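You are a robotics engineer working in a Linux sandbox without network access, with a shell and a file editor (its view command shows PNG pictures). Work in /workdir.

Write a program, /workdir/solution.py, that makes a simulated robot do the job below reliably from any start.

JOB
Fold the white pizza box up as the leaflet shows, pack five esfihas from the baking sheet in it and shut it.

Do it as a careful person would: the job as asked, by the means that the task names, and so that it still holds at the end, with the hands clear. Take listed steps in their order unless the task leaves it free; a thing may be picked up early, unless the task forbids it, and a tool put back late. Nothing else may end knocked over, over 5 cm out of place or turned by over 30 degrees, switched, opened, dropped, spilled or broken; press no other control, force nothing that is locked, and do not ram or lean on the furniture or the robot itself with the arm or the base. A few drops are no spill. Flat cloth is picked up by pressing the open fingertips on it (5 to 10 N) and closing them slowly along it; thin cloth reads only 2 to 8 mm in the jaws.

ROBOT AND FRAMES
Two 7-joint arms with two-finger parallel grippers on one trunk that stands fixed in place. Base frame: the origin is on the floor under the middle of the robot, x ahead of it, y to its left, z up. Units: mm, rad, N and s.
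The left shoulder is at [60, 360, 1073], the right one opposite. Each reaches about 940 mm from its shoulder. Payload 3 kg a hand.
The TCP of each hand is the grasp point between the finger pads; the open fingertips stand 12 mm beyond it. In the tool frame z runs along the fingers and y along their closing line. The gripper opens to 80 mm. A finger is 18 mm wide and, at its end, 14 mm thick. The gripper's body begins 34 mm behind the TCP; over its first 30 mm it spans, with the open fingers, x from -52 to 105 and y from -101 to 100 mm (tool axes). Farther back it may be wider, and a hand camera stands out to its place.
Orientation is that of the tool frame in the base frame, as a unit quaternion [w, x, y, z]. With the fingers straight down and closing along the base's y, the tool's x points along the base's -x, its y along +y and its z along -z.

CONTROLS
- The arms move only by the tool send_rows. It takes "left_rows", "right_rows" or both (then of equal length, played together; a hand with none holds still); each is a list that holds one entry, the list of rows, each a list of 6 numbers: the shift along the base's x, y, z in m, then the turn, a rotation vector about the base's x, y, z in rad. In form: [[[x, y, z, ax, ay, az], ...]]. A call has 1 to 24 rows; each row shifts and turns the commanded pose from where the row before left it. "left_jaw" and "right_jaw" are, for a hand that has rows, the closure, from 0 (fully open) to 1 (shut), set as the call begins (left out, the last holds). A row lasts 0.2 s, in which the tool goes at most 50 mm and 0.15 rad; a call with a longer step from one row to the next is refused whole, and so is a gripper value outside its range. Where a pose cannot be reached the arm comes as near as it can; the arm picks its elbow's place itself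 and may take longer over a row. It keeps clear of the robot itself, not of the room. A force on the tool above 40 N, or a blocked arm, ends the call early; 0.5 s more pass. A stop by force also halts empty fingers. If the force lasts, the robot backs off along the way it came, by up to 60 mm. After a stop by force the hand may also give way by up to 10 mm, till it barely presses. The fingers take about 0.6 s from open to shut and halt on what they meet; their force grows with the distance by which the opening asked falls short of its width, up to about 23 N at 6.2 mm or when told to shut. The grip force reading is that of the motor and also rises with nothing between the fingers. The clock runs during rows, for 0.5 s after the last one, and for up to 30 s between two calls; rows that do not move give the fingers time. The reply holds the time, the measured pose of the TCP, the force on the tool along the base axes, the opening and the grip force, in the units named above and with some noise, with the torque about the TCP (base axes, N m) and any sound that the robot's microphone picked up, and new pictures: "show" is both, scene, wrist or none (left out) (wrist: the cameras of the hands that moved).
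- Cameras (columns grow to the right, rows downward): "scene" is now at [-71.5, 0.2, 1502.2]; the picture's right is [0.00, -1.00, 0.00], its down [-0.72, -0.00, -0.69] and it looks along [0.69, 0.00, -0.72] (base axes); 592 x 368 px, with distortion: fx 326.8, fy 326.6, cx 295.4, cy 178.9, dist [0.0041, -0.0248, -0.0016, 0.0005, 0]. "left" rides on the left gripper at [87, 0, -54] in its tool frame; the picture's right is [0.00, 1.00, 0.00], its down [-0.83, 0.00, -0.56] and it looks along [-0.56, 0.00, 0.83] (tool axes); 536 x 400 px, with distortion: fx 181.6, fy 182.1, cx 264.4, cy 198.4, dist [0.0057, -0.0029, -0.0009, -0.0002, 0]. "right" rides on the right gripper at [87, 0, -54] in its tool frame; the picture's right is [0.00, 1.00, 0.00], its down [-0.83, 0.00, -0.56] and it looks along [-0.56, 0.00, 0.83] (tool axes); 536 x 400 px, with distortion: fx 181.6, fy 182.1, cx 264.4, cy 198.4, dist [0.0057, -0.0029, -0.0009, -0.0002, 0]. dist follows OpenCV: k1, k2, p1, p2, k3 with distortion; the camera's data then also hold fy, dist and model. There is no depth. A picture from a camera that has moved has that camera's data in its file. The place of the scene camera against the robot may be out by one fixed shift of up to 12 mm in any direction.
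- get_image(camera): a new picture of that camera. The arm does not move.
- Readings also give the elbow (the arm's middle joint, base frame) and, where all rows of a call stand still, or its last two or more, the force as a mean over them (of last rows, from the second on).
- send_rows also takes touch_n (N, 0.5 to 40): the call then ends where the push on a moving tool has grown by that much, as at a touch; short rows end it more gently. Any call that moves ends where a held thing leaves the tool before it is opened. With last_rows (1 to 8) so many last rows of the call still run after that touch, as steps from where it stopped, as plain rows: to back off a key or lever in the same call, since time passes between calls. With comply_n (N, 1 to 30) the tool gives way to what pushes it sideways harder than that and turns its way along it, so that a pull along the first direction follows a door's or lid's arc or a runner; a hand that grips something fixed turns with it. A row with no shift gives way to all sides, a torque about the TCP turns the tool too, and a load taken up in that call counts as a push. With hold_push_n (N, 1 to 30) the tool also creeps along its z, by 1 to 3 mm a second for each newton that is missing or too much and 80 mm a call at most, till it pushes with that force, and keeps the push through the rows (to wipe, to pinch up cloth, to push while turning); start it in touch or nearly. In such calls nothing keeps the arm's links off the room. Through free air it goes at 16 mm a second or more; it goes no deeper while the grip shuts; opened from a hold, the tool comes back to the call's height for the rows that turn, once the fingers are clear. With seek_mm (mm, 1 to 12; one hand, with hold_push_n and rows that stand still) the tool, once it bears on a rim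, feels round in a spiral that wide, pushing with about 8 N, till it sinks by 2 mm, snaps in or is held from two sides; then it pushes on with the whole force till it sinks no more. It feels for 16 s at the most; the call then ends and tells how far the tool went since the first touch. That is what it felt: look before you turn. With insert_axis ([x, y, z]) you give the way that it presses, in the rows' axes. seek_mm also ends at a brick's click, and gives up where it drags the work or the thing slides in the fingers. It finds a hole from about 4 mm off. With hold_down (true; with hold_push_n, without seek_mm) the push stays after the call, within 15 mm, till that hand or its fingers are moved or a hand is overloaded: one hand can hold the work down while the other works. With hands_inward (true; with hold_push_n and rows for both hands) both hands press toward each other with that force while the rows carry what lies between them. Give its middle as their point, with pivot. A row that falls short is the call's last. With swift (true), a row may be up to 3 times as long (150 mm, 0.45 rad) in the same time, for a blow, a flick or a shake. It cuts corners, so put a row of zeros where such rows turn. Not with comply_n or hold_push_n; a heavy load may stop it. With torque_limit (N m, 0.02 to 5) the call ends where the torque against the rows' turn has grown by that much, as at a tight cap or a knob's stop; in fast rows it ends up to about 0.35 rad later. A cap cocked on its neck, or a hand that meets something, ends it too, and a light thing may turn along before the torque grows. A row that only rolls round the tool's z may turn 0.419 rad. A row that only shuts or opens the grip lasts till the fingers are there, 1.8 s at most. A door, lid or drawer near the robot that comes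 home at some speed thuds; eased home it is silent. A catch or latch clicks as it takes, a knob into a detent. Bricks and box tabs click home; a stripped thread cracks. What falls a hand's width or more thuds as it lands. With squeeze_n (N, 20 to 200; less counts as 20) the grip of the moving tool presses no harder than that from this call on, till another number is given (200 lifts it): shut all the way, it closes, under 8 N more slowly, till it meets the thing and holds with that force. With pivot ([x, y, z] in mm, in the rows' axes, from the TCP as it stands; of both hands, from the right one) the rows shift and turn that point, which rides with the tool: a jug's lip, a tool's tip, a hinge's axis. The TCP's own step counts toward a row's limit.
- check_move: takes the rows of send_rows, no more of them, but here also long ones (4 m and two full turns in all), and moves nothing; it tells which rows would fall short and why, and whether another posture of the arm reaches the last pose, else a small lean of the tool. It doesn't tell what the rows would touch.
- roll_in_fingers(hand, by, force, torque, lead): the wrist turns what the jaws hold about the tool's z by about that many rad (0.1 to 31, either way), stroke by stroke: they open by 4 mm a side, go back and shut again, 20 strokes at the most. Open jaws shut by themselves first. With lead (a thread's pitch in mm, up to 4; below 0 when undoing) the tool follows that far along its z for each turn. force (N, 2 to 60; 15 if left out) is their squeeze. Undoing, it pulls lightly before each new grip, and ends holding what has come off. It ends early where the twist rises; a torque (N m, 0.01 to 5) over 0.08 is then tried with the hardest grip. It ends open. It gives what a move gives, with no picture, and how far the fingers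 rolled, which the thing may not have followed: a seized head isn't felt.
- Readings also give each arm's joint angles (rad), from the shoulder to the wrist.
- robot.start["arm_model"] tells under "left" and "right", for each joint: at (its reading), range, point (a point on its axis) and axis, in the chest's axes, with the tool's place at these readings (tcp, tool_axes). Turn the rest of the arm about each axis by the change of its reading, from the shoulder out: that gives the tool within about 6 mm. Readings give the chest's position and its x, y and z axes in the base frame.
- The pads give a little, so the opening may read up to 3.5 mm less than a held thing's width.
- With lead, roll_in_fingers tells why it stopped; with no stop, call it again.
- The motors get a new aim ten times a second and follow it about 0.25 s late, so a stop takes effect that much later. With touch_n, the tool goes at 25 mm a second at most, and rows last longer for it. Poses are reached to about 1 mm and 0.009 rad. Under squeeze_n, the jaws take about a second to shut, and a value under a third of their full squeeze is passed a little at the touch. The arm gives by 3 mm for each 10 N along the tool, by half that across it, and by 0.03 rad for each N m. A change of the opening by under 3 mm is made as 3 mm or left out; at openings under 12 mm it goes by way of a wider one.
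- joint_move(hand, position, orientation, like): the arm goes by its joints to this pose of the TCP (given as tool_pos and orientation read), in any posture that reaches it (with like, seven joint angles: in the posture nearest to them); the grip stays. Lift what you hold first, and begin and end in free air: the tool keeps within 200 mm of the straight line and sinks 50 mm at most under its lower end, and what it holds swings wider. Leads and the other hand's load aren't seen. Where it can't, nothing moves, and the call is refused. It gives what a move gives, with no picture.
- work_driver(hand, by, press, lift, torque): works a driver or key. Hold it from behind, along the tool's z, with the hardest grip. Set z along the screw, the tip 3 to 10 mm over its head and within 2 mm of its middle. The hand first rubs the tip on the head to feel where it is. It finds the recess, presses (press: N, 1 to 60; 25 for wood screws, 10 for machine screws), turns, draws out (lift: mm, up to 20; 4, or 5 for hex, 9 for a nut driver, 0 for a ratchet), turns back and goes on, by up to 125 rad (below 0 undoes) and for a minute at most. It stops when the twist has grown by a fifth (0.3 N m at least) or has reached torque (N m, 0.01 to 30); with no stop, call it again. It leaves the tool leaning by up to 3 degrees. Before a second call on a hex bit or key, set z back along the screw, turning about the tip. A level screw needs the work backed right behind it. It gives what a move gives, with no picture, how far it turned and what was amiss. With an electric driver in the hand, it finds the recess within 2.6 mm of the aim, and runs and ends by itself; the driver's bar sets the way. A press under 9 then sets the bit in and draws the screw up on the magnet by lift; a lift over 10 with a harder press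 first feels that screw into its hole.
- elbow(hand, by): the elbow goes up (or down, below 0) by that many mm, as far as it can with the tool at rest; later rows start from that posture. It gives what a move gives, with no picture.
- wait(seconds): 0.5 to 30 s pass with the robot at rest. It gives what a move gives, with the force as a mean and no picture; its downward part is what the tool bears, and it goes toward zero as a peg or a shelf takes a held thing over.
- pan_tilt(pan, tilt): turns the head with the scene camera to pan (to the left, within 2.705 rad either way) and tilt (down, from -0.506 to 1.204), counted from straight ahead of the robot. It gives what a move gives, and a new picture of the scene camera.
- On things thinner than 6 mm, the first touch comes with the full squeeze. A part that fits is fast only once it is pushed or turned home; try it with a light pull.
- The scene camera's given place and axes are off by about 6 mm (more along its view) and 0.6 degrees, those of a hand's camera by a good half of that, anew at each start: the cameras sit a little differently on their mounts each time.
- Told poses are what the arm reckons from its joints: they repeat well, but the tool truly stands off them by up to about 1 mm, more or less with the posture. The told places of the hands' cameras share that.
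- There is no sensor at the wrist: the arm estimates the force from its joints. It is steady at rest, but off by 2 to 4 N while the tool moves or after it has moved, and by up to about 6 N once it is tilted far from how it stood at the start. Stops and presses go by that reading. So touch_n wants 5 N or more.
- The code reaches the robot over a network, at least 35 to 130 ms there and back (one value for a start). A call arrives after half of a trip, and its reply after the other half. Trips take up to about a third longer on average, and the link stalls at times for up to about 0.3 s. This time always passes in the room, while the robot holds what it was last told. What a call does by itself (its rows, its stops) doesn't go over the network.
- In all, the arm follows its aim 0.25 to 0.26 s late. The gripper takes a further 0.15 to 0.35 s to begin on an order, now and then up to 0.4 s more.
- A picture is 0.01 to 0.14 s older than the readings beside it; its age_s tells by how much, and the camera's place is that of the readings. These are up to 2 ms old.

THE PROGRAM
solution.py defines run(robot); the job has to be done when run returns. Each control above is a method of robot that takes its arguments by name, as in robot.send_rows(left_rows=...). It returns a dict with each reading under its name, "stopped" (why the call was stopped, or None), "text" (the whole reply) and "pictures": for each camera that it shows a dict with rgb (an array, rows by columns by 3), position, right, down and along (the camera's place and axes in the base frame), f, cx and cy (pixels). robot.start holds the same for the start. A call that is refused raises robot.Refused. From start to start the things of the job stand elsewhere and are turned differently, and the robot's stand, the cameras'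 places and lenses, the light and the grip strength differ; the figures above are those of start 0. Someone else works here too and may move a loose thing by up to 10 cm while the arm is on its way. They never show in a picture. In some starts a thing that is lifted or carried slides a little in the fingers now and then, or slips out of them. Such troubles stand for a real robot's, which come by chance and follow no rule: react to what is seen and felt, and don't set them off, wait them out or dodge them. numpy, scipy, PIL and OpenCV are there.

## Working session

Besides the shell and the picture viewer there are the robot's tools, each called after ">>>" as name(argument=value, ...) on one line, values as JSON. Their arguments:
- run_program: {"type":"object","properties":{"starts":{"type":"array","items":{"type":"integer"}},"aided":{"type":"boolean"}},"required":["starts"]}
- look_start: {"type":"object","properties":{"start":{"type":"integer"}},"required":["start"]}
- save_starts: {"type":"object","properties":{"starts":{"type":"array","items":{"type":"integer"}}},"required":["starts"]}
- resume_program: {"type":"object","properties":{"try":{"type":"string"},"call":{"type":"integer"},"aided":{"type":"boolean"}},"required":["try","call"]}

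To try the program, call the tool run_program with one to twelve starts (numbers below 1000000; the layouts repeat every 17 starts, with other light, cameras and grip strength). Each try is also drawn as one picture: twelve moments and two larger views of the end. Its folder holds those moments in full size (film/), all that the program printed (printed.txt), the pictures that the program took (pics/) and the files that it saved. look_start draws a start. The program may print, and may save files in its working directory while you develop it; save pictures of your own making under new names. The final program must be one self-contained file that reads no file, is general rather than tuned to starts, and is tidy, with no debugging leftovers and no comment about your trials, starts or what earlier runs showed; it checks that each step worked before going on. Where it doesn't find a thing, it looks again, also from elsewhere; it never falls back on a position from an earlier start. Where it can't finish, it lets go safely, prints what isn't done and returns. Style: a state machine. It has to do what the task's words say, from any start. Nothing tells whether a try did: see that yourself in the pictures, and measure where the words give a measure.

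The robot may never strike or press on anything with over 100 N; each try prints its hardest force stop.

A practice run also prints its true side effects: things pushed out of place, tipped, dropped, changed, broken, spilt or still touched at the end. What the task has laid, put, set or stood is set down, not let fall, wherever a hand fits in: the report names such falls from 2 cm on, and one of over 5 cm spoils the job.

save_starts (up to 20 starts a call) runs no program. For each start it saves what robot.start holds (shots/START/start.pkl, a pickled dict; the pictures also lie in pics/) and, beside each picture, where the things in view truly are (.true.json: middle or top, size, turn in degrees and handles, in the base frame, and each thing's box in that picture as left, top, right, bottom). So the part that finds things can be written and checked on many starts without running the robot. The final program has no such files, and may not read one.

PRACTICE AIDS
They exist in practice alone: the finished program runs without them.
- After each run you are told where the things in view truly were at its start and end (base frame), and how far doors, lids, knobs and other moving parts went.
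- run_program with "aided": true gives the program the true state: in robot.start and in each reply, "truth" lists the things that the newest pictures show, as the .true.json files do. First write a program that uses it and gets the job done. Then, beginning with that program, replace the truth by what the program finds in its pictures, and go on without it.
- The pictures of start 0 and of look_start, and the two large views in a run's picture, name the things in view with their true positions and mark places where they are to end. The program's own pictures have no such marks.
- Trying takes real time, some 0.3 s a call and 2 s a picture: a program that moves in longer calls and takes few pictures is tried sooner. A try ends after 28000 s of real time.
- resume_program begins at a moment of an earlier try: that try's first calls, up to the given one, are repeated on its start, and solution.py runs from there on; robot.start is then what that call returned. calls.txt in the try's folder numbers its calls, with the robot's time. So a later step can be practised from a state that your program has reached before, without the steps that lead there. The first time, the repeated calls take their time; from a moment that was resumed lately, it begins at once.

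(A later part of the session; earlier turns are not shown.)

```bash
cd /workdir; sed -n 450,900p src/e_job.py
```

```text
        ear = f'{SIDE[hand]} {"back" if end > 0 else "front"} ear'
        if self.box[ear] > 65:
            return
        crease = self.frame.sub((sign * HALF_X, end * 98.3, AXIS), turn(Y, sign * (90 - np.clip(angle - 4, 59, 70))))

        def finger(swept, off=0, up=0):
            along, normal = vec(-sign * sind(swept), end * cosd(swept), 0), vec(sign * cosd(swept), end * sind(swept), 0)
            width = AXIS + off + 9 * abs(normal[0]) + FINGER * abs(normal[1])
            return crease.tip(33 * along + width * normal + (18 + up) * Z, hand_down(90 - 90 * sign))

        self.arms.travel({hand: finger(0, 12, 9).shifted(50 * Z)}, self.table + 80, {hand: 0})
        self.arms.go(hand, finger(0, 12, 9))
        self.arms.go(hand, *[finger(swept, 0, 5 * (swept < 40)) for swept in np.linspace(15, 169, 7)], step=15)
        self.arms.go(hand, finger(144), finger(144, 0, 55), step=25)
        self.expect(angles={ear: 85})

    def far_ears(self):
        """Step 3, first half."""
        self.hold_near()
        for end in (1, -1):
            self.fold_ear(LEFT, end)
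        self.hover(LEFT, (40, 0, 170), 0)
        self.look('far side', 'far front ear', 'far back ear')
        self.require('far front ear', 65)
        self.require('far back ear', 65)
        return 'near_ears'

    def near_ears(self):
        """Step 3, second half. The near side is first bent further, so that it stands up by itself."""
        arms = self.arms
        self.hold_far()
        self.watch_front()
        self.look('near side')
        box = self.frame

        def finger(angle):
            return side_finger(box, RIGHT, -33 * cosd(angle) - AXIS * sind(angle), 33 * sind(angle) - AXIS * cosd(angle))

        arms.go(RIGHT, side_finger(box, RIGHT, -40, 75), side_finger(box, RIGHT, -40, 22), gap=0)
        arms.sync(RIGHT)
        unloaded = arms.force(RIGHT)[2]
        arms.go(RIGHT, side_finger(box, RIGHT, -26, 22), side_finger(box, RIGHT, -12, 28),
                *[finger(angle) for angle in (90, 105, 120, 135, 142)], step=10)
        for _ in range(4):
            push = arms.force(RIGHT)[2] - unloaded
            if push > 13:
                break
            arms.shift(RIGHT, -Z * min(3.5, (17 - push) / 2.8))
        arms.go(RIGHT, finger(115), finger(95), side_finger(box, RIGHT, -18, 36),
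                side_finger(box, RIGHT, -18, 80), step=20)
        self.expect(angles={'near side': 74})
        for end in (1, -1):
            self.fold_ear(RIGHT, end)
        arms.go(RIGHT, *[side_finger(box, RIGHT, inward, up) for inward, up in
                         ((-32, 80), (-32, 26), (-1, 28), (-25, 28), (-25, 80))], step=20)
        self.watch_front()
        self.look('near side', 'near front ear', 'near back ear')
        self.require('near side', 60)
        self.require('near front ear', 65)
        self.require('near back ear', 65)
        return 'front_wall'

    def front_wall(self):
        """Step 4: lifts the box to get a finger under the front wall's end, and raises that."""
        arms = self.arms
        self.hold_far()
        box = self.frame

        def finger(y, z, lean):
            return box.tip((-10, y, z), hand_down(180, -10, -lean), (0, -FULL_GAP / 2, 12))

        def under(angle, inset, lean):
            radius = 86.4 - inset
            return finger(-HALF_Y - radius * cosd(angle) - 4 * sind(angle),
                          radius * sind(angle) + AXIS - 4 * cosd(angle), lean)

        arms.travel({RIGHT: finger(-215, 70, 35)}, self.table + 90, {RIGHT: FULL_GAP})
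        home = self.rest = arms.pose(LEFT)
        self.ease()
        arms.go(LEFT, home.shifted(42 * Z - 5 * box.axes[:, 0]), step=15)
        self.check_grip(LEFT)
        arms.go(RIGHT, finger(-215, 12, 35), finger(-181, 11, 35), step=25)
        arms.go(LEFT, home.shifted(Z), step=15)
        self.rest = None
        self.press(LEFT)
        arms.go(RIGHT, *[under(angle, 9, 35) for angle in (20, 30, 40)], step=10)
        arms.go(RIGHT, under(55, 12, 30), under(70, 14, 20), under(80, 14, 15), step=15)
        arms.go(RIGHT, under(55, 12, 20), finger(-185, 45, 10), finger(-195, 100, 0), step=25)
        self.expect(angles={'front wall': 38})
        self.watch_front()
        self.look('front wall')
        self.require('front wall', 22)
        return 'roll_over'

    def roll_over(self):
        """Step 5: one finger rolls the wall's top over while the other keeps the near side upright."""
        arms, gap = self.arms, 45
        self.hold_far()
        box = self.frame

        def sweeping(y, z, tilt, side_x):
            return box.tip((side_x + gap * cosd(tilt) * cosd(20), y, z), hand_down(70) @ turn(X, -tilt), (9, gap / 2, 12))

        def swivelling(heading, tilt, y, z):
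            return box.tip((-58, y, z), hand_down(heading) @ turn(X, -tilt), (0, gap / 2, 12))

        arms.travel({RIGHT: sweeping(-200, 100, 20, -113)}, self.table + 110, {RIGHT: gap})
        arms.go(RIGHT, *[sweeping(y, z, tilt, -113) for y, z, tilt in
                         ((-200, 40, 20), (-172, 42, 20), (-155, 54, 25), (-135, 61, 32), (-107, 63, 35))], step=15)
        arms.go(RIGHT, sweeping(-103, 62, 35, -96), step=8)
        for y, z, tilt in ((-91, 62, 35), (-83, 59.5, 33), (-75, 55, 29), (-68, 48.5, 22), (-64, 40.5, 15)):
            arms.go(RIGHT, sweeping(y, z, tilt, -96), step=6)
            if np.linalg.norm(arms.force(RIGHT)) > 30:
                raise Setback('the wall top does not roll over')
        arms.go(RIGHT, *[swivelling(*stage) for stage in
                         ((70, 4, -72.5, 40), (70, -7, -72.5, 41.5), (105, -7, -72, 41.5),
                          (145, -7, -69, 41.5), (180, -7, -66, 41), (180, 0, -65, 40))], step=8, twist=7)
        return 'lock_tabs'

    def lock_tabs(self):
        """Step 6: pinches the inner wall to the front wall and rocks it till the tabs drop in."""
        arms, box = self.arms, self.frame
        arms.clicks = 0

        def astride(gap, z, tilt):
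            return box.tip((-56, -103.5 + gap / 2, z), hand_down(180) @ turn(X, -tilt))

        def height():
            return arms.fingertips(RIGHT)[2] - self.table

        for gap, z, tilt in ((39, 34, 0), (36, 22, -2), (33, 11, -4), (29, 8, -6), (29, 12, -6)):
            arms.go(RIGHT, astride(gap, z, tilt), gap=gap, step=4)
        arms.go(RIGHT, astride(23, 13, -6), gap=0, step=1)
        for _ in range(6):
            arms.go(RIGHT, astride(max(9.4, arms.gap(RIGHT) - 5), height() + 1.5, 6), step=2, twist=3.5)
            gap, z = arms.gap(RIGHT), height()
            arms.go(RIGHT, astride(gap + 2, z, -10), step=2, twist=4.5)
            if gap < 11.5:
                break
        arms.go(RIGHT, astride(13, z - 5, -12), astride(9.4, z - 8, 0), astride(9.4, z - 1, 0), step=2, twist=4.5)
        self.let_go(RIGHT)
        self.locked = LOCKED
        self.expect(angles=LOCKED)
        self.watch_front()
        self.look('front wall')
        self.require('front wall', 78, 100)
        self.expect(angles=LOCKED)
        return 'back_wall'

    def home_place(self, yaw=0, beyond=0):
        return self.free_place(max(560, self.from_edge(125)) + beyond, yaw, TRAY, 200)

    def hold_at_home(self):
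        if self.holder != RIGHT:
            self.hold_front()
            self.watch_lid()
            self.slide_to(self.home_place())
            self.watch_lid()
            self.look('back wall', 'lid')

    def raise_back_wall(self, length):
        """Tips the tray to get a finger under the lid's end, then pushes the back wall past upright."""
        arms, box = self.arms, self.frame
        back, up = vec(0, cosd(42), sind(42)), vec(0, -sind(42), cosd(42))

        def lid_end(tilt, angle):
            return box.local(pitched(box, tilt).world(behind(length, angle)))

        arms.travel({LEFT: backhand(box, lid_end(25, -4) + 40 * back - 25 * up)}, self.table + 200, {LEFT: FULL_GAP})
        self.ease()
        self.rest = front_grip(box)
        arms.go(RIGHT, front_grip(pitched(box, 25)), twist=4.5)
        arms.go(LEFT, backhand(box, lid_end(25, -4) - 25 * back - 25 * up), step=25)
        stages = ((19, 6), (13, 16), (6, 27), (0, 37))
        arms.move({RIGHT: [front_grip(pitched(box, tilt)) for tilt, _ in stages],
                   LEFT: [backhand(box, lid_end(*stage) - 25 * back) for stage in stages]}, step=20, twist=4.5)
        self.rest = None
        self.press(RIGHT)
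        reach = length - 26
        arms.go(LEFT, *[backhand(box, behind(*stage)) for stage in
                        ((reach, 50), (reach, 65), (reach, 80), (reach, 93), (170, 93), (115, 94))], step=30)
        arms.go(LEFT, backhand(box, behind(112, 102)), backhand(box, behind(110, 109)), step=10)
        arms.go(LEFT, *[backhand(box, behind(*stage)) for stage in
                        ((115, 98), (reach, 95), (reach, 80), (reach, 65), (reach, 48), (300, 42))], step=35)
        self.expect(angles={'back wall': 31, 'lid': 9})
        self.watch_lid()
        self.look('back wall', 'lid')
        self.require('back wall', 18, 60)

    def watch_front(self):
        self.hover(RIGHT, (-65, -50, 150), 180, lean_x=-10)

    def watch_lid(self):
        self.hover(LEFT, (20, 190, 300), 180, lean_x=15)

    def back_wall(self):
        """Step 7."""
        self.hold_at_home()
        if self.box['back wall'] < 18:
            self.raise_back_wall(263)
        return 'wings'

    def wings(self):
        """Step 8: grips each wing from the side and twists it in."""
        arms = self.arms
        for side, sign, place in (('far', 1, self.home_place(30)), ('near', -1, self.home_place(-33, 15))):
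            if self.box[side + ' wing'] > 40:
                continue
            self.slide_to(place)
            self.watch_lid()
            self.look('back wall', 'lid')
            lid = BOX.frames(self.box)['lid']
            arms.travel({LEFT: wing_grip(lid, sign, 80, 130)}, self.table + 250, {LEFT: 76})
            arms.go(LEFT, wing_grip(lid, sign, 35, 60))
            arms.go(LEFT, wing_grip(lid, sign, 35), step=25)
            self.close_on(LEFT, 1.5, 7)
            arms.go(LEFT, *[wing_grip(lid, sign, angle) for angle in (60, 85, 105, 119, 95, 66)])
            arms.open(LEFT, 40)
            arms.go(LEFT, wing_grip(lid, sign, 66, 70), wing_grip(lid, sign, 85, 130))
            self.expect(angles={side + ' wing': 59})
            self.watch_lid()
        self.slide_to(self.home_place())
        self.watch_lid()
        self.look('back wall', 'lid', 'far wing', 'near wing')
        self.require('far wing', 40)
        self.require('near wing', 40)
        return 'flap'

    def flap(self):
        """Step 8: twists the flap in. It has to stay springy, for that keeps the lid shut."""
        if self.box['flap'] > 42:
            return 'iron_wings'
        self.hold_at_home()
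        arms, box = self.arms, self.frame
        rise = self.box['back wall'] + 0.82 * self.box['lid']
        arms.travel({LEFT: flap_grip(box, rise, rise, 70)}, self.table + 260, {LEFT: FULL_GAP})
        arms.go(LEFT, flap_grip(box, rise, rise), step=25)
        self.close_on(LEFT, 1.5, 7)
        arms.go(LEFT, *[flap_grip(box, *stage) for stage in
                        ((rise, rise + 30), (45, 110), (40, 135), (35, 155), (48, 112))], step=30)
        self.let_go(LEFT)
        self.expect(angles={'flap': 59})
        self.watch_lid()
        self.look('back wall', 'lid', 'flap')
        self.require('flap', 42, 80)
        return 'iron_wings'

    def iron_wings(self):
        """Step 8: presses the lid on the table with one finger and lays each wing flat with the other."""
        arms = self.arms
        self.hold_at_home()
        for side, sign in (('far', 1), ('near', -1)):
            if self.box[side + ' wing'] > 80:
                continue
            box, rise = self.frame, self.box['back wall'] + self.box['lid']

            def finger(gap, lean, z, share=0, x=-62):
                crease = box.sub(behind(WALL + 100, rise * share) + vec(sign * LID_HALF, 0, AXIS),
                                 turn(X, 0.4 * rise * share) @ turn(Z, 90 - 90 * sign))
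                return crease.tip((x, 0, z), hand_down(180 + 90 * sign, -lean), (0, sign * (gap / 2 + FINGER), 12))

            arms.travel({LEFT: finger(80, 10, 70, 1, -50)}, self.table + 130 + 3 * rise, {LEFT: FULL_GAP})
            arms.go(LEFT, *[finger(80, 10, 8, share, -50) for share in (1, 0.7, 0.35)], finger(80, 10, 3, 0, -50), step=25)
            arms.go(LEFT, finger(70, 10, 3), gap=70, step=8)
            unloaded = arms.force(LEFT)[2]
            arms.go(LEFT, finger(70, 10, -5), step=4)
            z = -5 - np.clip((19 + unloaded - arms.force(LEFT)[2]) / 2.7, -3, 5)
            for gap, lean in ((58, 13), (46, 18), (34, 24), (24, 24), (16, 20)):
                arms.go(LEFT, finger(gap, lean, z), gap=gap, step=20)
            arms.go(LEFT, finger(16, 6, z + 2), twist=6)
            arms.go(LEFT, finger(16, 6, 10), finger(16, 6, 80), step=20)
            self.expect(angles={side + ' wing': 92, 'back wall': 0, 'lid': 0})
            self.hover(LEFT, (20, 220, 190), 180)
            self.look('back wall', side + ' wing')
            self.require(side + ' wing', 78)
        if self.box['back wall'] < 18:
            self.raise_back_wall(233)
        return 'pack'

    def finger_room(self, middle, heading, others):
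        """How far the open fingers about an esfiha stay from others, the sheet's rim and the walls."""
        across = ESFIHA_RADIUS + 5 + np.linspace(0, FINGER, 4)
        fingers = Frame.level(*middle, heading).world(grid_of([-9, 0, 9], np.r_[across, -across], [0]))
        return min(np.abs(beyond(fingers, self.sheet, SHEET_HALF) + 2).min() - 3,
                   np.abs(beyond(fingers, self.frame, (HALF_X, HALF_Y))).min() - 6,
                   *[np.linalg.norm((fingers - other)[:, :2], axis=1).min() - ESFIHA_RADIUS
                     for other in others])

    def grip_heading(self, middle, others):
        """The hand's heading that leaves its fingers room and keeps its body clear of the rest."""
        if beyond(middle, self.frame, (HALF_X, HALF_Y)) < 0:
            return max(self.frame.yaw + np.arange(195, 346, 15), key=lambda heading: min(
                self.finger_room(middle, heading, others), 12) - abs(heading - 260) / 100)
        far_end = self.sheet.world(edge_points(rectangle(*SHEET_HALF), 10)[0])[:, 0].max()

        def worth(heading):
            body = Frame.level(*middle, heading).world([(-40, 100, 0), (-40, -100, 0), (105, 0, 0)])
            return (min(self.finger_room(middle, heading, others), 8) - abs(heading - 215) / 50
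                    - max(body[:, 0].max() - far_end, 0) / 8)

        return max(np.arange(120, 301, 10), key=worth)

    def over(self, middle, heading, height):
        """The right hand with its fingertips about an esfiha there, lifted by that height."""
        return Frame(middle, np.eye(3)).tip((height + 2.5) * Z, hand_down(heading))

    def pick_esfiha(self, middle, others):
        """Grips the esfiha that was seen there, gently. Returns its place and the hand's heading."""
        arms, heading = self.arms, self.grip_heading(middle, others)
        arms.travel({RIGHT: self.over(middle, heading, 75)}, self.table + 90, {RIGHT: FULL_GAP})
        view, = arms.views(RIGHT)
        seen = find_esfihas([view], self.box, middle[2], around(middle[0], 60, 2), around(middle[1], 60, 2))
        seen = [place for place in seen if np.linalg.norm(place - middle) < 15]
        if not seen:
            raise Setback('the esfiha is no longer where it was')
        middle = centre_esfiha(view, seen[0])
        arms.go(RIGHT, self.over(middle, heading, 45), gap=2 * ESFIHA_RADIUS + 10)
        arms.go(RIGHT, self.over(middle, heading, 0), step=15)
        for _ in range(6):
            arms.stay(RIGHT, 5, gap=self.grip_width)
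            if 3 <= arms.squeeze(RIGHT) <= 6.3:
                return middle, heading
            self.grip_width += np.clip((arms.squeeze(RIGHT) - 4.6) / 3.7, -1.1, 1.1)
            arms.stay(RIGHT, 3, gap=self.grip_width + 6)
        self.grip_width = 2 * ESFIHA_RADIUS - 1.5
        raise Setback('the esfiha was not gripped')

    def carry_esfiha(self, middle, heading, spot, others):
        """Carries the gripped esfiha low over the wall and sets it down."""
        arms, turned = self.arms, self.grip_heading(spot, others)
        clear = WALL + 10
        outside = beyond(middle, self.frame, (HALF_X, HALF_Y))
        share = np.clip((outside - 70) / np.linalg.norm(spot - middle), 0, 1)
        way = [self.over(middle, heading, 28)] + [
            self.over(middle + part * (spot - middle), heading + part * (turned - heading), height)
            for part, height in ((0.7 * share, 28), (share, clear), (0.5 + share / 2, clear), (1, clear))]
        arms.go(RIGHT, *way, step=25)
        if arms.squeeze(RIGHT) < 1.5:
            raise Setback('the esfiha slipped from the fingers')
        arms.go(RIGHT, self.over(spot, turned, 0.5), step=12)
        arms.open(RIGHT, 2 * ESFIHA_RADIUS + 7)
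        arms.withdraw(RIGHT, 70)

    def look_in_box(self):
        """The esfihas that lie in the box."""
        self.hover(RIGHT, (-10, -30, 150), 240)
        self.look()
        x, y = self.frame.origin[:2]
        seen = find_esfihas(self.views[1:2], self.box, self.table + CARD, around(x, 150, 2.5), around(y, 150, 2.5))
        return [centre_esfiha(self.views[1], place) for place in seen
                if beyond(place, self.frame, (HALF_X, HALF_Y)) < -15]

    def look_at_sheet(self):
        """The esfihas that lie outside the box."""
        views, middle = [], self.sheet.origin
        for shift in (vec(-10, 0, 0), vec(-60, 110, 50), vec(20, -110, 50)):
            place = vec(np.clip(middle[0], 520, 660), middle[1], self.table + 220) + shift
            self.arms.travel({RIGHT: Frame(place, hand_down(180, 8))}, self.table + 150, {RIGHT: FULL_GAP})
            views += self.arms.views(RIGHT)
            seen = [place for place in self.find_esfihas(views, self.box)
                    if beyond(place, self.frame, (HALF_X, HALF_Y)) > 15]
            if len(seen) + self.packed >= ESFIHAS:
                break
        return views, seen

    def pack(self):
        """Sets one more esfiha in the box, or finds that all are in it."""
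        if self.holder:
            self.slide_to(self.free_place(self.from_edge(108), 0, WALLS, 150))
            self.let_go(RIGHT)
            self.hover(LEFT, (30, 250, 300), 120, lean_y=10)
        inside = self.look_in_box()
        self.packed = len(inside)
        if self.packed >= ESFIHAS:
            return 'shut_lid'
        spots = [self.frame.world((x, y, CARD)) for x, y in SPOTS]
        free = [spot for spot in spots if all(np.linalg.norm(spot - place) > 14 for place in inside)]
        astray = [place for place in inside if all(np.linalg.norm(spot - place) > 14 for spot in spots)]
        if astray:
            middle = astray[0]
            inside = others = [place for place in inside if place is not middle]
            spot = min(free, key=lambda spot: np.linalg.norm(spot - middle))
        else:
            views, seen = self.look_at_sheet()
            if not seen:
                raise Setback('no more esfihas are to be seen')
            if len(seen) >= 2:
                self.sheet = find_sheet(views, self.table, self.sheet.origin)
            middle = max(seen, key=lambda place: place[1])
            others, spot = [place for place in seen if place is not middle], free[0]
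            if beyond(middle, self.sheet, SHEET_HALF) > 0:
                middle[2] = self.table
        self.carry_esfiha(*self.pick_esfiha(middle, others), spot, inside)
        return 'pack'

    def shut_lid(self):
        """Step 9: the left hand brings the lid over, the right one stops the tray and tucks the flap in."""
        arms, box = self.arms, self.frame
        if self.holder:
            self.let_go(self.holder)
        arms.travel({RIGHT: shoehorn(box, -130, 40, 20)}, self.table + 85, {RIGHT: 72})
        arms.go(RIGHT, shoehorn(box, -104, 26, 20), step=15)
        arms.travel({LEFT: backhand(box, behind(290, 36))}, self.table + 260, {LEFT: FULL_GAP})
        arms.go(LEFT, backhand(box, behind(270, 27)))
        arms.go(LEFT, *[backhand(box, behind(*stage)) for stage in
                        ((207, 27), (207, 50), (207, 65), (207, 80), (207, 93), (170, 93), (115, 94),
                         (112, 102), (110, 108))], step=30)
        arms.go(LEFT, astride_lid(box, 50), astride_lid(box, 41), step=10)
        arms.go(RIGHT, shoehorn(box, -140, 47, 15))
        arms.go(LEFT, astride_lid(box, 23.5), twist=4)
        arms.go(RIGHT, shoehorn(box, -86, 47, 15), step=8)
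        for lean, y in ((19, -86), (14, -89)):
            arms.move({LEFT: [astride_lid(box, lean)], RIGHT: [shoehorn(box, y, 47, 15)]}, twist=2.3)
        arms.go(RIGHT, shoehorn(box, -125, 49, 15), step=10)
        arms.go(LEFT, astride_lid(box, 8), twist=2.3)
        arms.shift(LEFT, box.axes @ vec(0, 10, 10), step=5)
        arms.shift(LEFT, box.axes @ vec(0, 60, 130))
        self.expect(angles={'back wall': 90, 'lid': 91, 'flap': 89})
        self.hover(RIGHT, (-40, -170, 120), 250, lean_y=-15)
        self.look('lid')
        return 'done'


def run(robot):
    Job(robot).run()
```

```bash
cd /workdir; cat src/c_vision.py
```

```text
# ---------------------------------------------------------------------------------------------
# Pictures

BINS = 16


class View:
    """A picture, its camera, and the parts of the robot that stood in its way."""

    def __init__(self, name, picture, mounts, blockers):
        self.name, self.picture, self.mounts, self.blockers = name, picture, mounts, blockers
        self.rgb = np.asarray(picture['rgb'])
        self.size = np.array(self.rgb.shape[1::-1])
        self.told = Frame(picture['position'],
                          np.array([picture['right'], picture['down'], picture['along']]).T)
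        self.focal = vec(picture['f'], picture.get('fy', picture['f']))
        self.middle = vec(picture['cx'], picture['cy'])
        self.distortion = vec(*picture.get('dist', [0] * 5))
        grey = cv2.GaussianBlur(self.rgb.astype(np.float32).mean(axis=2), (0, 0), 0.8)
        self.slope = np.dstack([cv2.Scharr(grey, -1, 1, 0), cv2.Scharr(grey, -1, 0, 1)]) / 32
        self.level = cv2.GaussianBlur(grey, (0, 0), 2.5) + 20
        colour = cv2.GaussianBlur(self.rgb.astype(np.float32), (0, 0), 0.8) + 1
        cast = np.median((colour / colour.mean(axis=2, keepdims=True)).reshape(-1, 3), axis=0)
        self.colour = colour / cast + 9
        self.warmth = (self.colour[..., 0] - self.colour[..., 2]) / self.colour.sum(axis=2)
        surround = cv2.medianBlur(np.clip(self.warmth * 400 + 128.5, 0, 255).astype(np.uint8), 15)
        self.brown = self.warmth - (surround.astype(np.float32) - 128) / 400
        self.maps = {}

    def camera(self):
        """The camera's frame, corrected by what is known of how it sits on its mount."""
        error = [self.mounts[self.name, i] for i in range(6)]
        return self.told.sub(error[:3], turn(X, error[3]) @ turn(Y, error[4]) @ turn(Z, error[5]))

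    def project(self, points):
        local = self.camera().local(points)
        depth = np.maximum(local[..., 2], 1e-3)
        x, y = np.clip(local[..., 0] / depth, -2, 2), np.clip(local[..., 1] / depth, -2, 2)
        k1, k2, p1, p2, k3 = self.distortion
        r2 = np.minimum(x * x + y * y, 4)
        radial = 1 + r2 * (k1 + r2 * (k2 + r2 * k3))
        return self.middle + self.focal * np.stack(
            [x * radial + 2 * p1 * x * y + p2 * (r2 + 2 * x * x),
             y * radial + 2 * p2 * x * y + p1 * (r2 + 2 * y * y)], axis=-1)

    def project_edges(self, points, tangents):
        """Pixels of edge points, and the direction in the picture towards their left."""
        pixels = self.project(points)
        along = unit(self.project(points + tangents) - pixels)
        return pixels, np.stack([along[..., 1], -along[..., 0]], axis=-1)

    def detail(self, points):
        """How much points count: fully where a millimetre fills half a pixel or more."""
        return np.minimum(2 * self.focal[0] / np.linalg.norm(points - self.told.origin, axis=-1), 1)

    def inside(self, pixels):
        return np.all((pixels > 4) & (pixels < self.size - 5), axis=-1)

    def shows(self, points):
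        """Which points are in the picture and not hidden by the robot."""
        shown = self.inside(self.project(points))
        eye = self.camera().origin
        rays, distance = unit(points - eye), np.linalg.norm(points - eye, axis=-1)
        for ball, radius in self.blockers:
            ahead = np.clip(rays @ (ball - eye), 0, distance)
            shown &= np.sum((ball - eye) ** 2) - ahead * (2 * rays @ (ball - eye) - ahead) > radius ** 2
        return shown

    @staticmethod
    def sample(image, pixels):
        flat = pixels.reshape(len(pixels), -1, 2).astype(np.float32)
        values = cv2.remap(image, flat, None, cv2.INTER_LINEAR, borderMode=cv2.BORDER_REPLICATE)
        return values.reshape(pixels.shape[:-1] + image.shape[2:])

    def edge_map(self, spread):
        """Edge strength (0 to 1) by direction, row and column, widened by `spread` pixels."""
        if spread not in self.maps:
            strength = np.clip((np.linalg.norm(self.slope, axis=2) / self.level - 0.02) / 0.05, 0, 1)
            direction = np.degrees(np.arctan2(self.slope[..., 1], self.slope[..., 0]))
            disc = cv2.getStructuringElement(cv2.MORPH_ELLIPSE, (2 * spread + 1,) * 2)
            self.maps[spread] = np.array([
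                cv2.dilate(strength * (np.abs(wrapped(direction - 360 * i / BINS)) < 20), disc)
                for i in range(BINS)])
        return self.maps[spread]

    def edge_score(self, points, tangents, tolerance, either_way=False):
        """Edge strength within about `tolerance` mm of each point; zero outside the picture."""
        distance = np.linalg.norm(points.reshape(-1, 3)[::7].mean(axis=0) - self.told.origin)
        strengths = self.edge_map(int(min(tolerance * self.focal[0] / distance, 8)))
        pixels, inward = self.project_edges(points, tangents)
        way = np.rint(np.arctan2(inward[..., 1], inward[..., 0]) * BINS / (2 * np.pi)).astype(int)
        column, row = np.moveaxis(np.rint(np.clip(pixels, 0, self.size - 1)).astype(int), -1, 0)
        score = strengths[way % BINS, row, column]
        if np.any(either_way):
            opposite = strengths[(way + BINS // 2) % BINS, row, column]
            score = np.maximum(score, opposite * either_way)
        return score * self.inside(pixels)

    def food(self):
        """Two masks: where the picture has the colours of an esfiha, and where those of its crust."""
        red, green, blue = np.moveaxis(self.colour, 2, 0)
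        warm = self.warmth > 0.14
        return np.dstack([warm, warm & (green - blue > 0.3 * (red - blue))]).astype(np.float32)

    def zoom(self, points):
        """How many pixels a millimetre fills at the points, but one at least."""
        return max(self.focal[0] / np.median(np.linalg.norm(points - self.told.origin, axis=1)), 1)

    def nearest_edges(self, pixels, inward, reach, edges):
        """For each pixel, the offset along `inward` to the likeliest edge, and its strength."""
        offsets = np.arange(-1.5 * reach - 1, 1.5 * reach + 1.1, 0.5)
        along = inward[:, ::-1] * (1, -1)
        grid = (pixels[:, None, None] + offsets[None, :, None, None] * inward[:, None, None]
                + vec(-1.2, 0, 1.2)[None, None, :, None] * along[:, None, None])
        slope = self.sample(self.slope, grid).mean(axis=2)
        rise = np.einsum('noi,ni->no', slope, inward)
        rise[edges.unsure] = np.abs(rise[edges.unsure])
        aslant = np.abs(np.einsum('noi,ni->no', slope, along))
        contrast = (rise - aslant) / self.sample(self.level, grid[:, :, 1])
        brown = self.sample(self.brown, grid).mean(axis=2)[edges.brown]
        rise[edges.brown], contrast[edges.brown] = brown, 1.3 * brown
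        strength = np.clip((contrast - 0.012) / 0.06, 0, 1)[:, 1:-1]
        before, at, after = rise[:, :-2], rise[:, 1:-1], rise[:, 2:]
        strength *= (at >= before) & (at > after)
        best = np.argmax(strength * np.exp(-0.5 * (offsets[1:-1] / reach) ** 2), axis=1)
        pick = np.arange(len(best)), best
        between = 0.25 * (after - before)[pick] / np.maximum((2 * at - before - after)[pick], 1e-6)
        return offsets[1:-1][best] + np.clip(between, -0.25, 0.25), strength[pick]


def place_outline(outlines, places, tolerance, keep):
    """The `keep` places (x, y, z, yaw) where outlines lie best on the edges in their views."""
    scores = np.zeros(len(places))
    for yaw in np.unique(places[:, 3]):
        chosen, axes = places[:, 3] == yaw, turn(Z, yaw)
        for view, points, tangents, either_way in outlines:
            scores[chosen] += view.edge_score(places[chosen, None, :3] + points @ axes.T,
                                              tangents @ axes.T, tolerance, either_way).sum(axis=1)
    best = []
    for _ in range(keep):
        best.append(places[np.argmax(scores)])
        near = np.linalg.norm(places[:, :2] - best[-1][:2], axis=1) < 2.5 * tolerance
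        scores[near & (np.abs(wrapped(places[:, 3] - best[-1][3])) < 9)] = -1
    return best


def grid_of(*ranges):
    return np.stack(np.meshgrid(*ranges), axis=-1).reshape(-1, len(ranges))


def around(middle, reach, step):
    return middle + step * np.arange(-int(reach / step), int(reach / step) + 1)


def sightings(state, views):
    """The views that show edges of the box, each with those edges, their points and tangents."""
    frames = BOX.frames(state)
    seen = [(view, BOX.seen(frames, view)) for view in views]
    return [(view, edges, *BOX.placed(frames, edges)) for view, edges in seen if len(edges.panel) > 5]


def fit_box(state, views, doubts, reach=4.0):
    """Draws the model onto the edges in the views.

    `doubts` names what may change, with how far off it may be: entries of the state, or of the
    cameras' mounts, which are corrected in place.
    """
    state, mounts = dict(state), views[0].mounts
    homes = [state if name in state else mounts for name in doubts]
    sigma = vec(*doubts.values())
    prior = vec(*[home[name] for home, name in zip(homes, doubts)])

    def misses(values):
        for home, name, value in zip(homes, doubts, values):
            home[name] = value
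        frames = BOX.frames(state)
        return np.concatenate([
            np.sum((view.project(BOX.placed(frames, edges)[0]) - target) * across, axis=1)
            for view, edges, target, across, _ in matches])

    values = prior.copy()
    for width in np.geomspace(reach, 1.2, 5):
        matches = []
        for view, edges, points, tangents in sightings(state, views):
            pixels, inward = view.project_edges(points, tangents)
            zoom = view.zoom(points)
            offset, strength = view.nearest_edges(pixels, inward, width * zoom, edges)
            matches.append((view, edges, pixels + offset[:, None] * inward, inward / zoom,
                            strength * view.detail(points) * edges.trust))
        if not matches:
            break
        strength = np.concatenate([match[-1] for match in matches])
        miss = misses(values)
        slopes = np.array([misses(values + 0.01 * step) - miss for step in np.eye(len(values))]).T
        slopes /= 0.01
        change = np.zeros(len(values))
        for scale in np.geomspace(width, 0.4 * width, 6):
            weight = strength / (1 + ((miss + slopes @ change) / scale) ** 2) ** 2
            change = -np.linalg.solve(slopes.T * weight @ slopes + np.diag(sigma ** -2),
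                                      slopes.T * weight @ miss + (values - prior) / sigma ** 2)
        values = values + change
        misses(values)
    return state


def support(state, views):
    """For each panel: how many of its edge points are in sight, and how many lie on an edge."""
    shown, found = np.zeros((2, len(PANELS)))
    for view, edges, points, tangents in sightings(state, views):
        zoom, weight = view.zoom(points), view.detail(points) * edges.trust
        offset, strength = view.nearest_edges(*view.project_edges(points, tangents), zoom, edges)
        on_edge = np.minimum(2 * strength, 1) * (np.abs(offset) < 1.3 * zoom)
        np.add.at(shown, edges.panel, weight)
        np.add.at(found, edges.panel, weight * on_edge)
    return shown, found


def merit(state, views):
    shown, found = support(state, views)
    return found.sum() - 0.35 * shown.sum()


def agreement(state, views):
    shown, found = support(state, views)
    return found.sum() / max(shown.sum(), 60)


PLACE = {'x': 20, 'y': 20, 'yaw': 8}


def search_box(state, views, reach, swing, doubts):
    """Finds the box within `reach` mm and `swing` degrees of where the state has it."""
    base = Frame.level(state['x'], state['y'], state['z'], state['yaw'])
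    outlines = [(view, base.local(points[::3]), tangents[::3] @ base.axes,
                 (edges.unsure | edges.brown)[::3])
                for view, edges, points, tangents in sightings(state, views)]
    step = np.clip(reach / 8, 4, 12)
    places = grid_of(around(state['x'], reach, step), around(state['y'], reach, step),
                     [state['z']], around(state['yaw'], swing, step / 3))
    fits = [fit_box({**state, 'x': x, 'y': y, 'yaw': yaw}, views, doubts)
            for x, y, _, yaw in place_outline(outlines, places, 0.7 * step, 4)]
    return max(fits, key=lambda fit: merit(fit, views))


def scan_crease(state, views, name, angles):
    """The state with that crease at the angle which suits the views best."""
    return max(({**state, name: angle} for angle in (state[name], *angles)),
               key=lambda trial: merit(trial, views))


# ---------------------------------------------------------------------------------------------
# The table, the baking sheet and the esfihas

ESFIHA_RADIUS, ESFIHA_HEIGHT = 25.5, 18
SHEET_HALF, SHEET_RIM, SHEET_FLOOR = (90, 130), 10, 4


def in_the_open(view, box, points):
    """Which points neither the robot nor the box hides."""
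    eye = view.camera().origin
    nearest, _ = BOX.first_hit(BOX.frames(box), eye, unit(points - eye))
    return view.shows(points) & (nearest > np.linalg.norm(points - eye, axis=1))


def find_table_edge(views, box, height):
    """The table's front edge, as a frame whose x points across it, over the table."""
    along = np.arange(-350, 400, 10.0)

    def score(x, yaw, tolerance):
        points = Frame.level(x, box['y'], height, yaw).world(along[:, None] * Y)
        total = 0
        for view, clear in zip(views, sights):
            on_edge = view.edge_score(points, turn(Z, yaw) @ Y, tolerance, either_way=True)
            total += np.log(0.1 + on_edge[clear].sum() / max(clear.sum(), 15))
        return total

    line = np.c_[np.full_like(along, box['x'] - 150), box['y'] + along, np.full_like(along, height)]
    sights = [view.shows(line) for view in views]
    x, yaw = max(grid_of(np.arange(box['x'] - 400, box['x'], 4), around(0, 9, 1.5)),
                 key=lambda place: score(*place, 4))
    points = Frame.level(x, box['y'], height, yaw).world(along[:, None] * Y)
    sights = [in_the_open(view, box, points) for view in views]
    places = grid_of(around(x, 8, 1), around(yaw, 1.5, 0.5))
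    scores = vec(*[score(*place, 0) for place in places])
    x, yaw = np.average(places, axis=0, weights=np.exp(4 * (scores - scores.max())))
    return Frame.level(x, box['y'], height, yaw)


def find_esfihas(views, box, height, xs, ys):
    """The middles of the esfihas that lie at about that height over the grid, clearest first."""
    cell = xs[1] - xs[0]
    points = grid_of(xs, ys, [height + 0.7 * ESFIHA_HEIGHT])
    colours, weights = np.zeros((len(ys), len(xs), 2)), np.zeros((len(ys), len(xs), 1))
    for view in views:
        steep = np.abs(unit(points - view.told.origin)[:, 2])
        weight = (in_the_open(view, box, points) * view.detail(points) ** 2 * steep ** 3)
        weight = weight.reshape(weights.shape)
        colours += weight * view.sample(view.food(), view.project(points).reshape(colours.shape))
        weights += weight
    warm, crust = np.moveaxis(colours / (weights + 1e-3), 2, 0)
    offsets = around(0, 42, cell)
    radius = np.hypot(*np.meshgrid(offsets, offsets)) / ESFIHA_RADIUS

    def share(mask, inner, outer):
        ring = ((radius >= inner) & (radius < outer)).astype(float)
        return cv2.filter2D(mask, -1, ring / ring.sum(), borderType=cv2.BORDER_CONSTANT)

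    score = (share(warm, 0, 1) - share(warm, 1.2, 1.6)) * (share(crust, 0.7, 1.05) > 0.3)
    score, found = score.ravel(), []
    while score.max() > 0.42:
        middle = points[np.argmax(score)]
        found.append(vec(middle[0], middle[1], height))
        score[np.linalg.norm(points - middle, axis=1) < 1.7 * ESFIHA_RADIUS] = 0
    return found


def centre_esfiha(view, middle):
    """Moves the middle till the outline of an esfiha there covers the colours in the picture."""
    warm = view.food()[..., 0]
    angles = np.arange(0, 360, 15)
    circle = np.c_[cosd(angles), sind(angles), 0 * angles]

    def outline(middle, radius):
        rims = np.vstack([middle + radius * circle + z * Z for z in (3, ESFIHA_HEIGHT - 3)])
        hull = cv2.convexHull(np.rint(view.project(rims) * 16).astype(np.int32))
        return cv2.fillConvexPoly(np.zeros_like(warm), hull, 1, shift=4)

    def centroid(mask):
        moments = cv2.moments(mask)
        return vec(moments['m10'], moments['m01']) / max(moments['m00'], 1)

    for _ in range(5):
        miss = (centroid(warm * outline(middle, ESFIHA_RADIUS + 4))
                - centroid(outline(middle, ESFIHA_RADIUS)))
        slopes = view.project(middle + 9 * Z + np.array([X, Y])) - view.project(middle + 9 * Z)
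        middle = middle + vec(*np.clip(np.linalg.solve(slopes.T, miss), -6, 6), 0)
    return middle


def rectangle(half_x, half_y):
    return symmetric([(half_x, -half_y), (half_x, half_y)])


def find_sheet(views, height, near):
    """The frame of the baking sheet, which lies within reach of the point `near`."""
    points, tangents = edge_points(rectangle(*SHEET_HALF), 14)
    outlines = [(view, points, tangents, True) for view in views]
    places = grid_of(around(near[0], 90, 6), around(near[1], 90, 6), [height + SHEET_RIM - 2],
                     np.arange(0, 180, 3.0))
    rough = place_outline(outlines, places, 5, 4)
    places = np.vstack([grid_of(around(x, 8, 1.5), around(y, 8, 1.5), [z], around(yaw, 3, 0.75))
                        for x, y, z, yaw in rough])
    x, y, _, yaw = place_outline(outlines, places, 1, 1)[0]
    return Frame.level(x, y, height, yaw)


def beyond(points, frame, half):
    """How far points lie outside (below zero: inside) a rectangle about the frame, seen from above."""
    excess = np.abs(frame.local(points)[..., :2]) - half
    return np.linalg.norm(np.maximum(excess, 0), axis=-1) + np.minimum(excess.max(axis=-1), 0)
```

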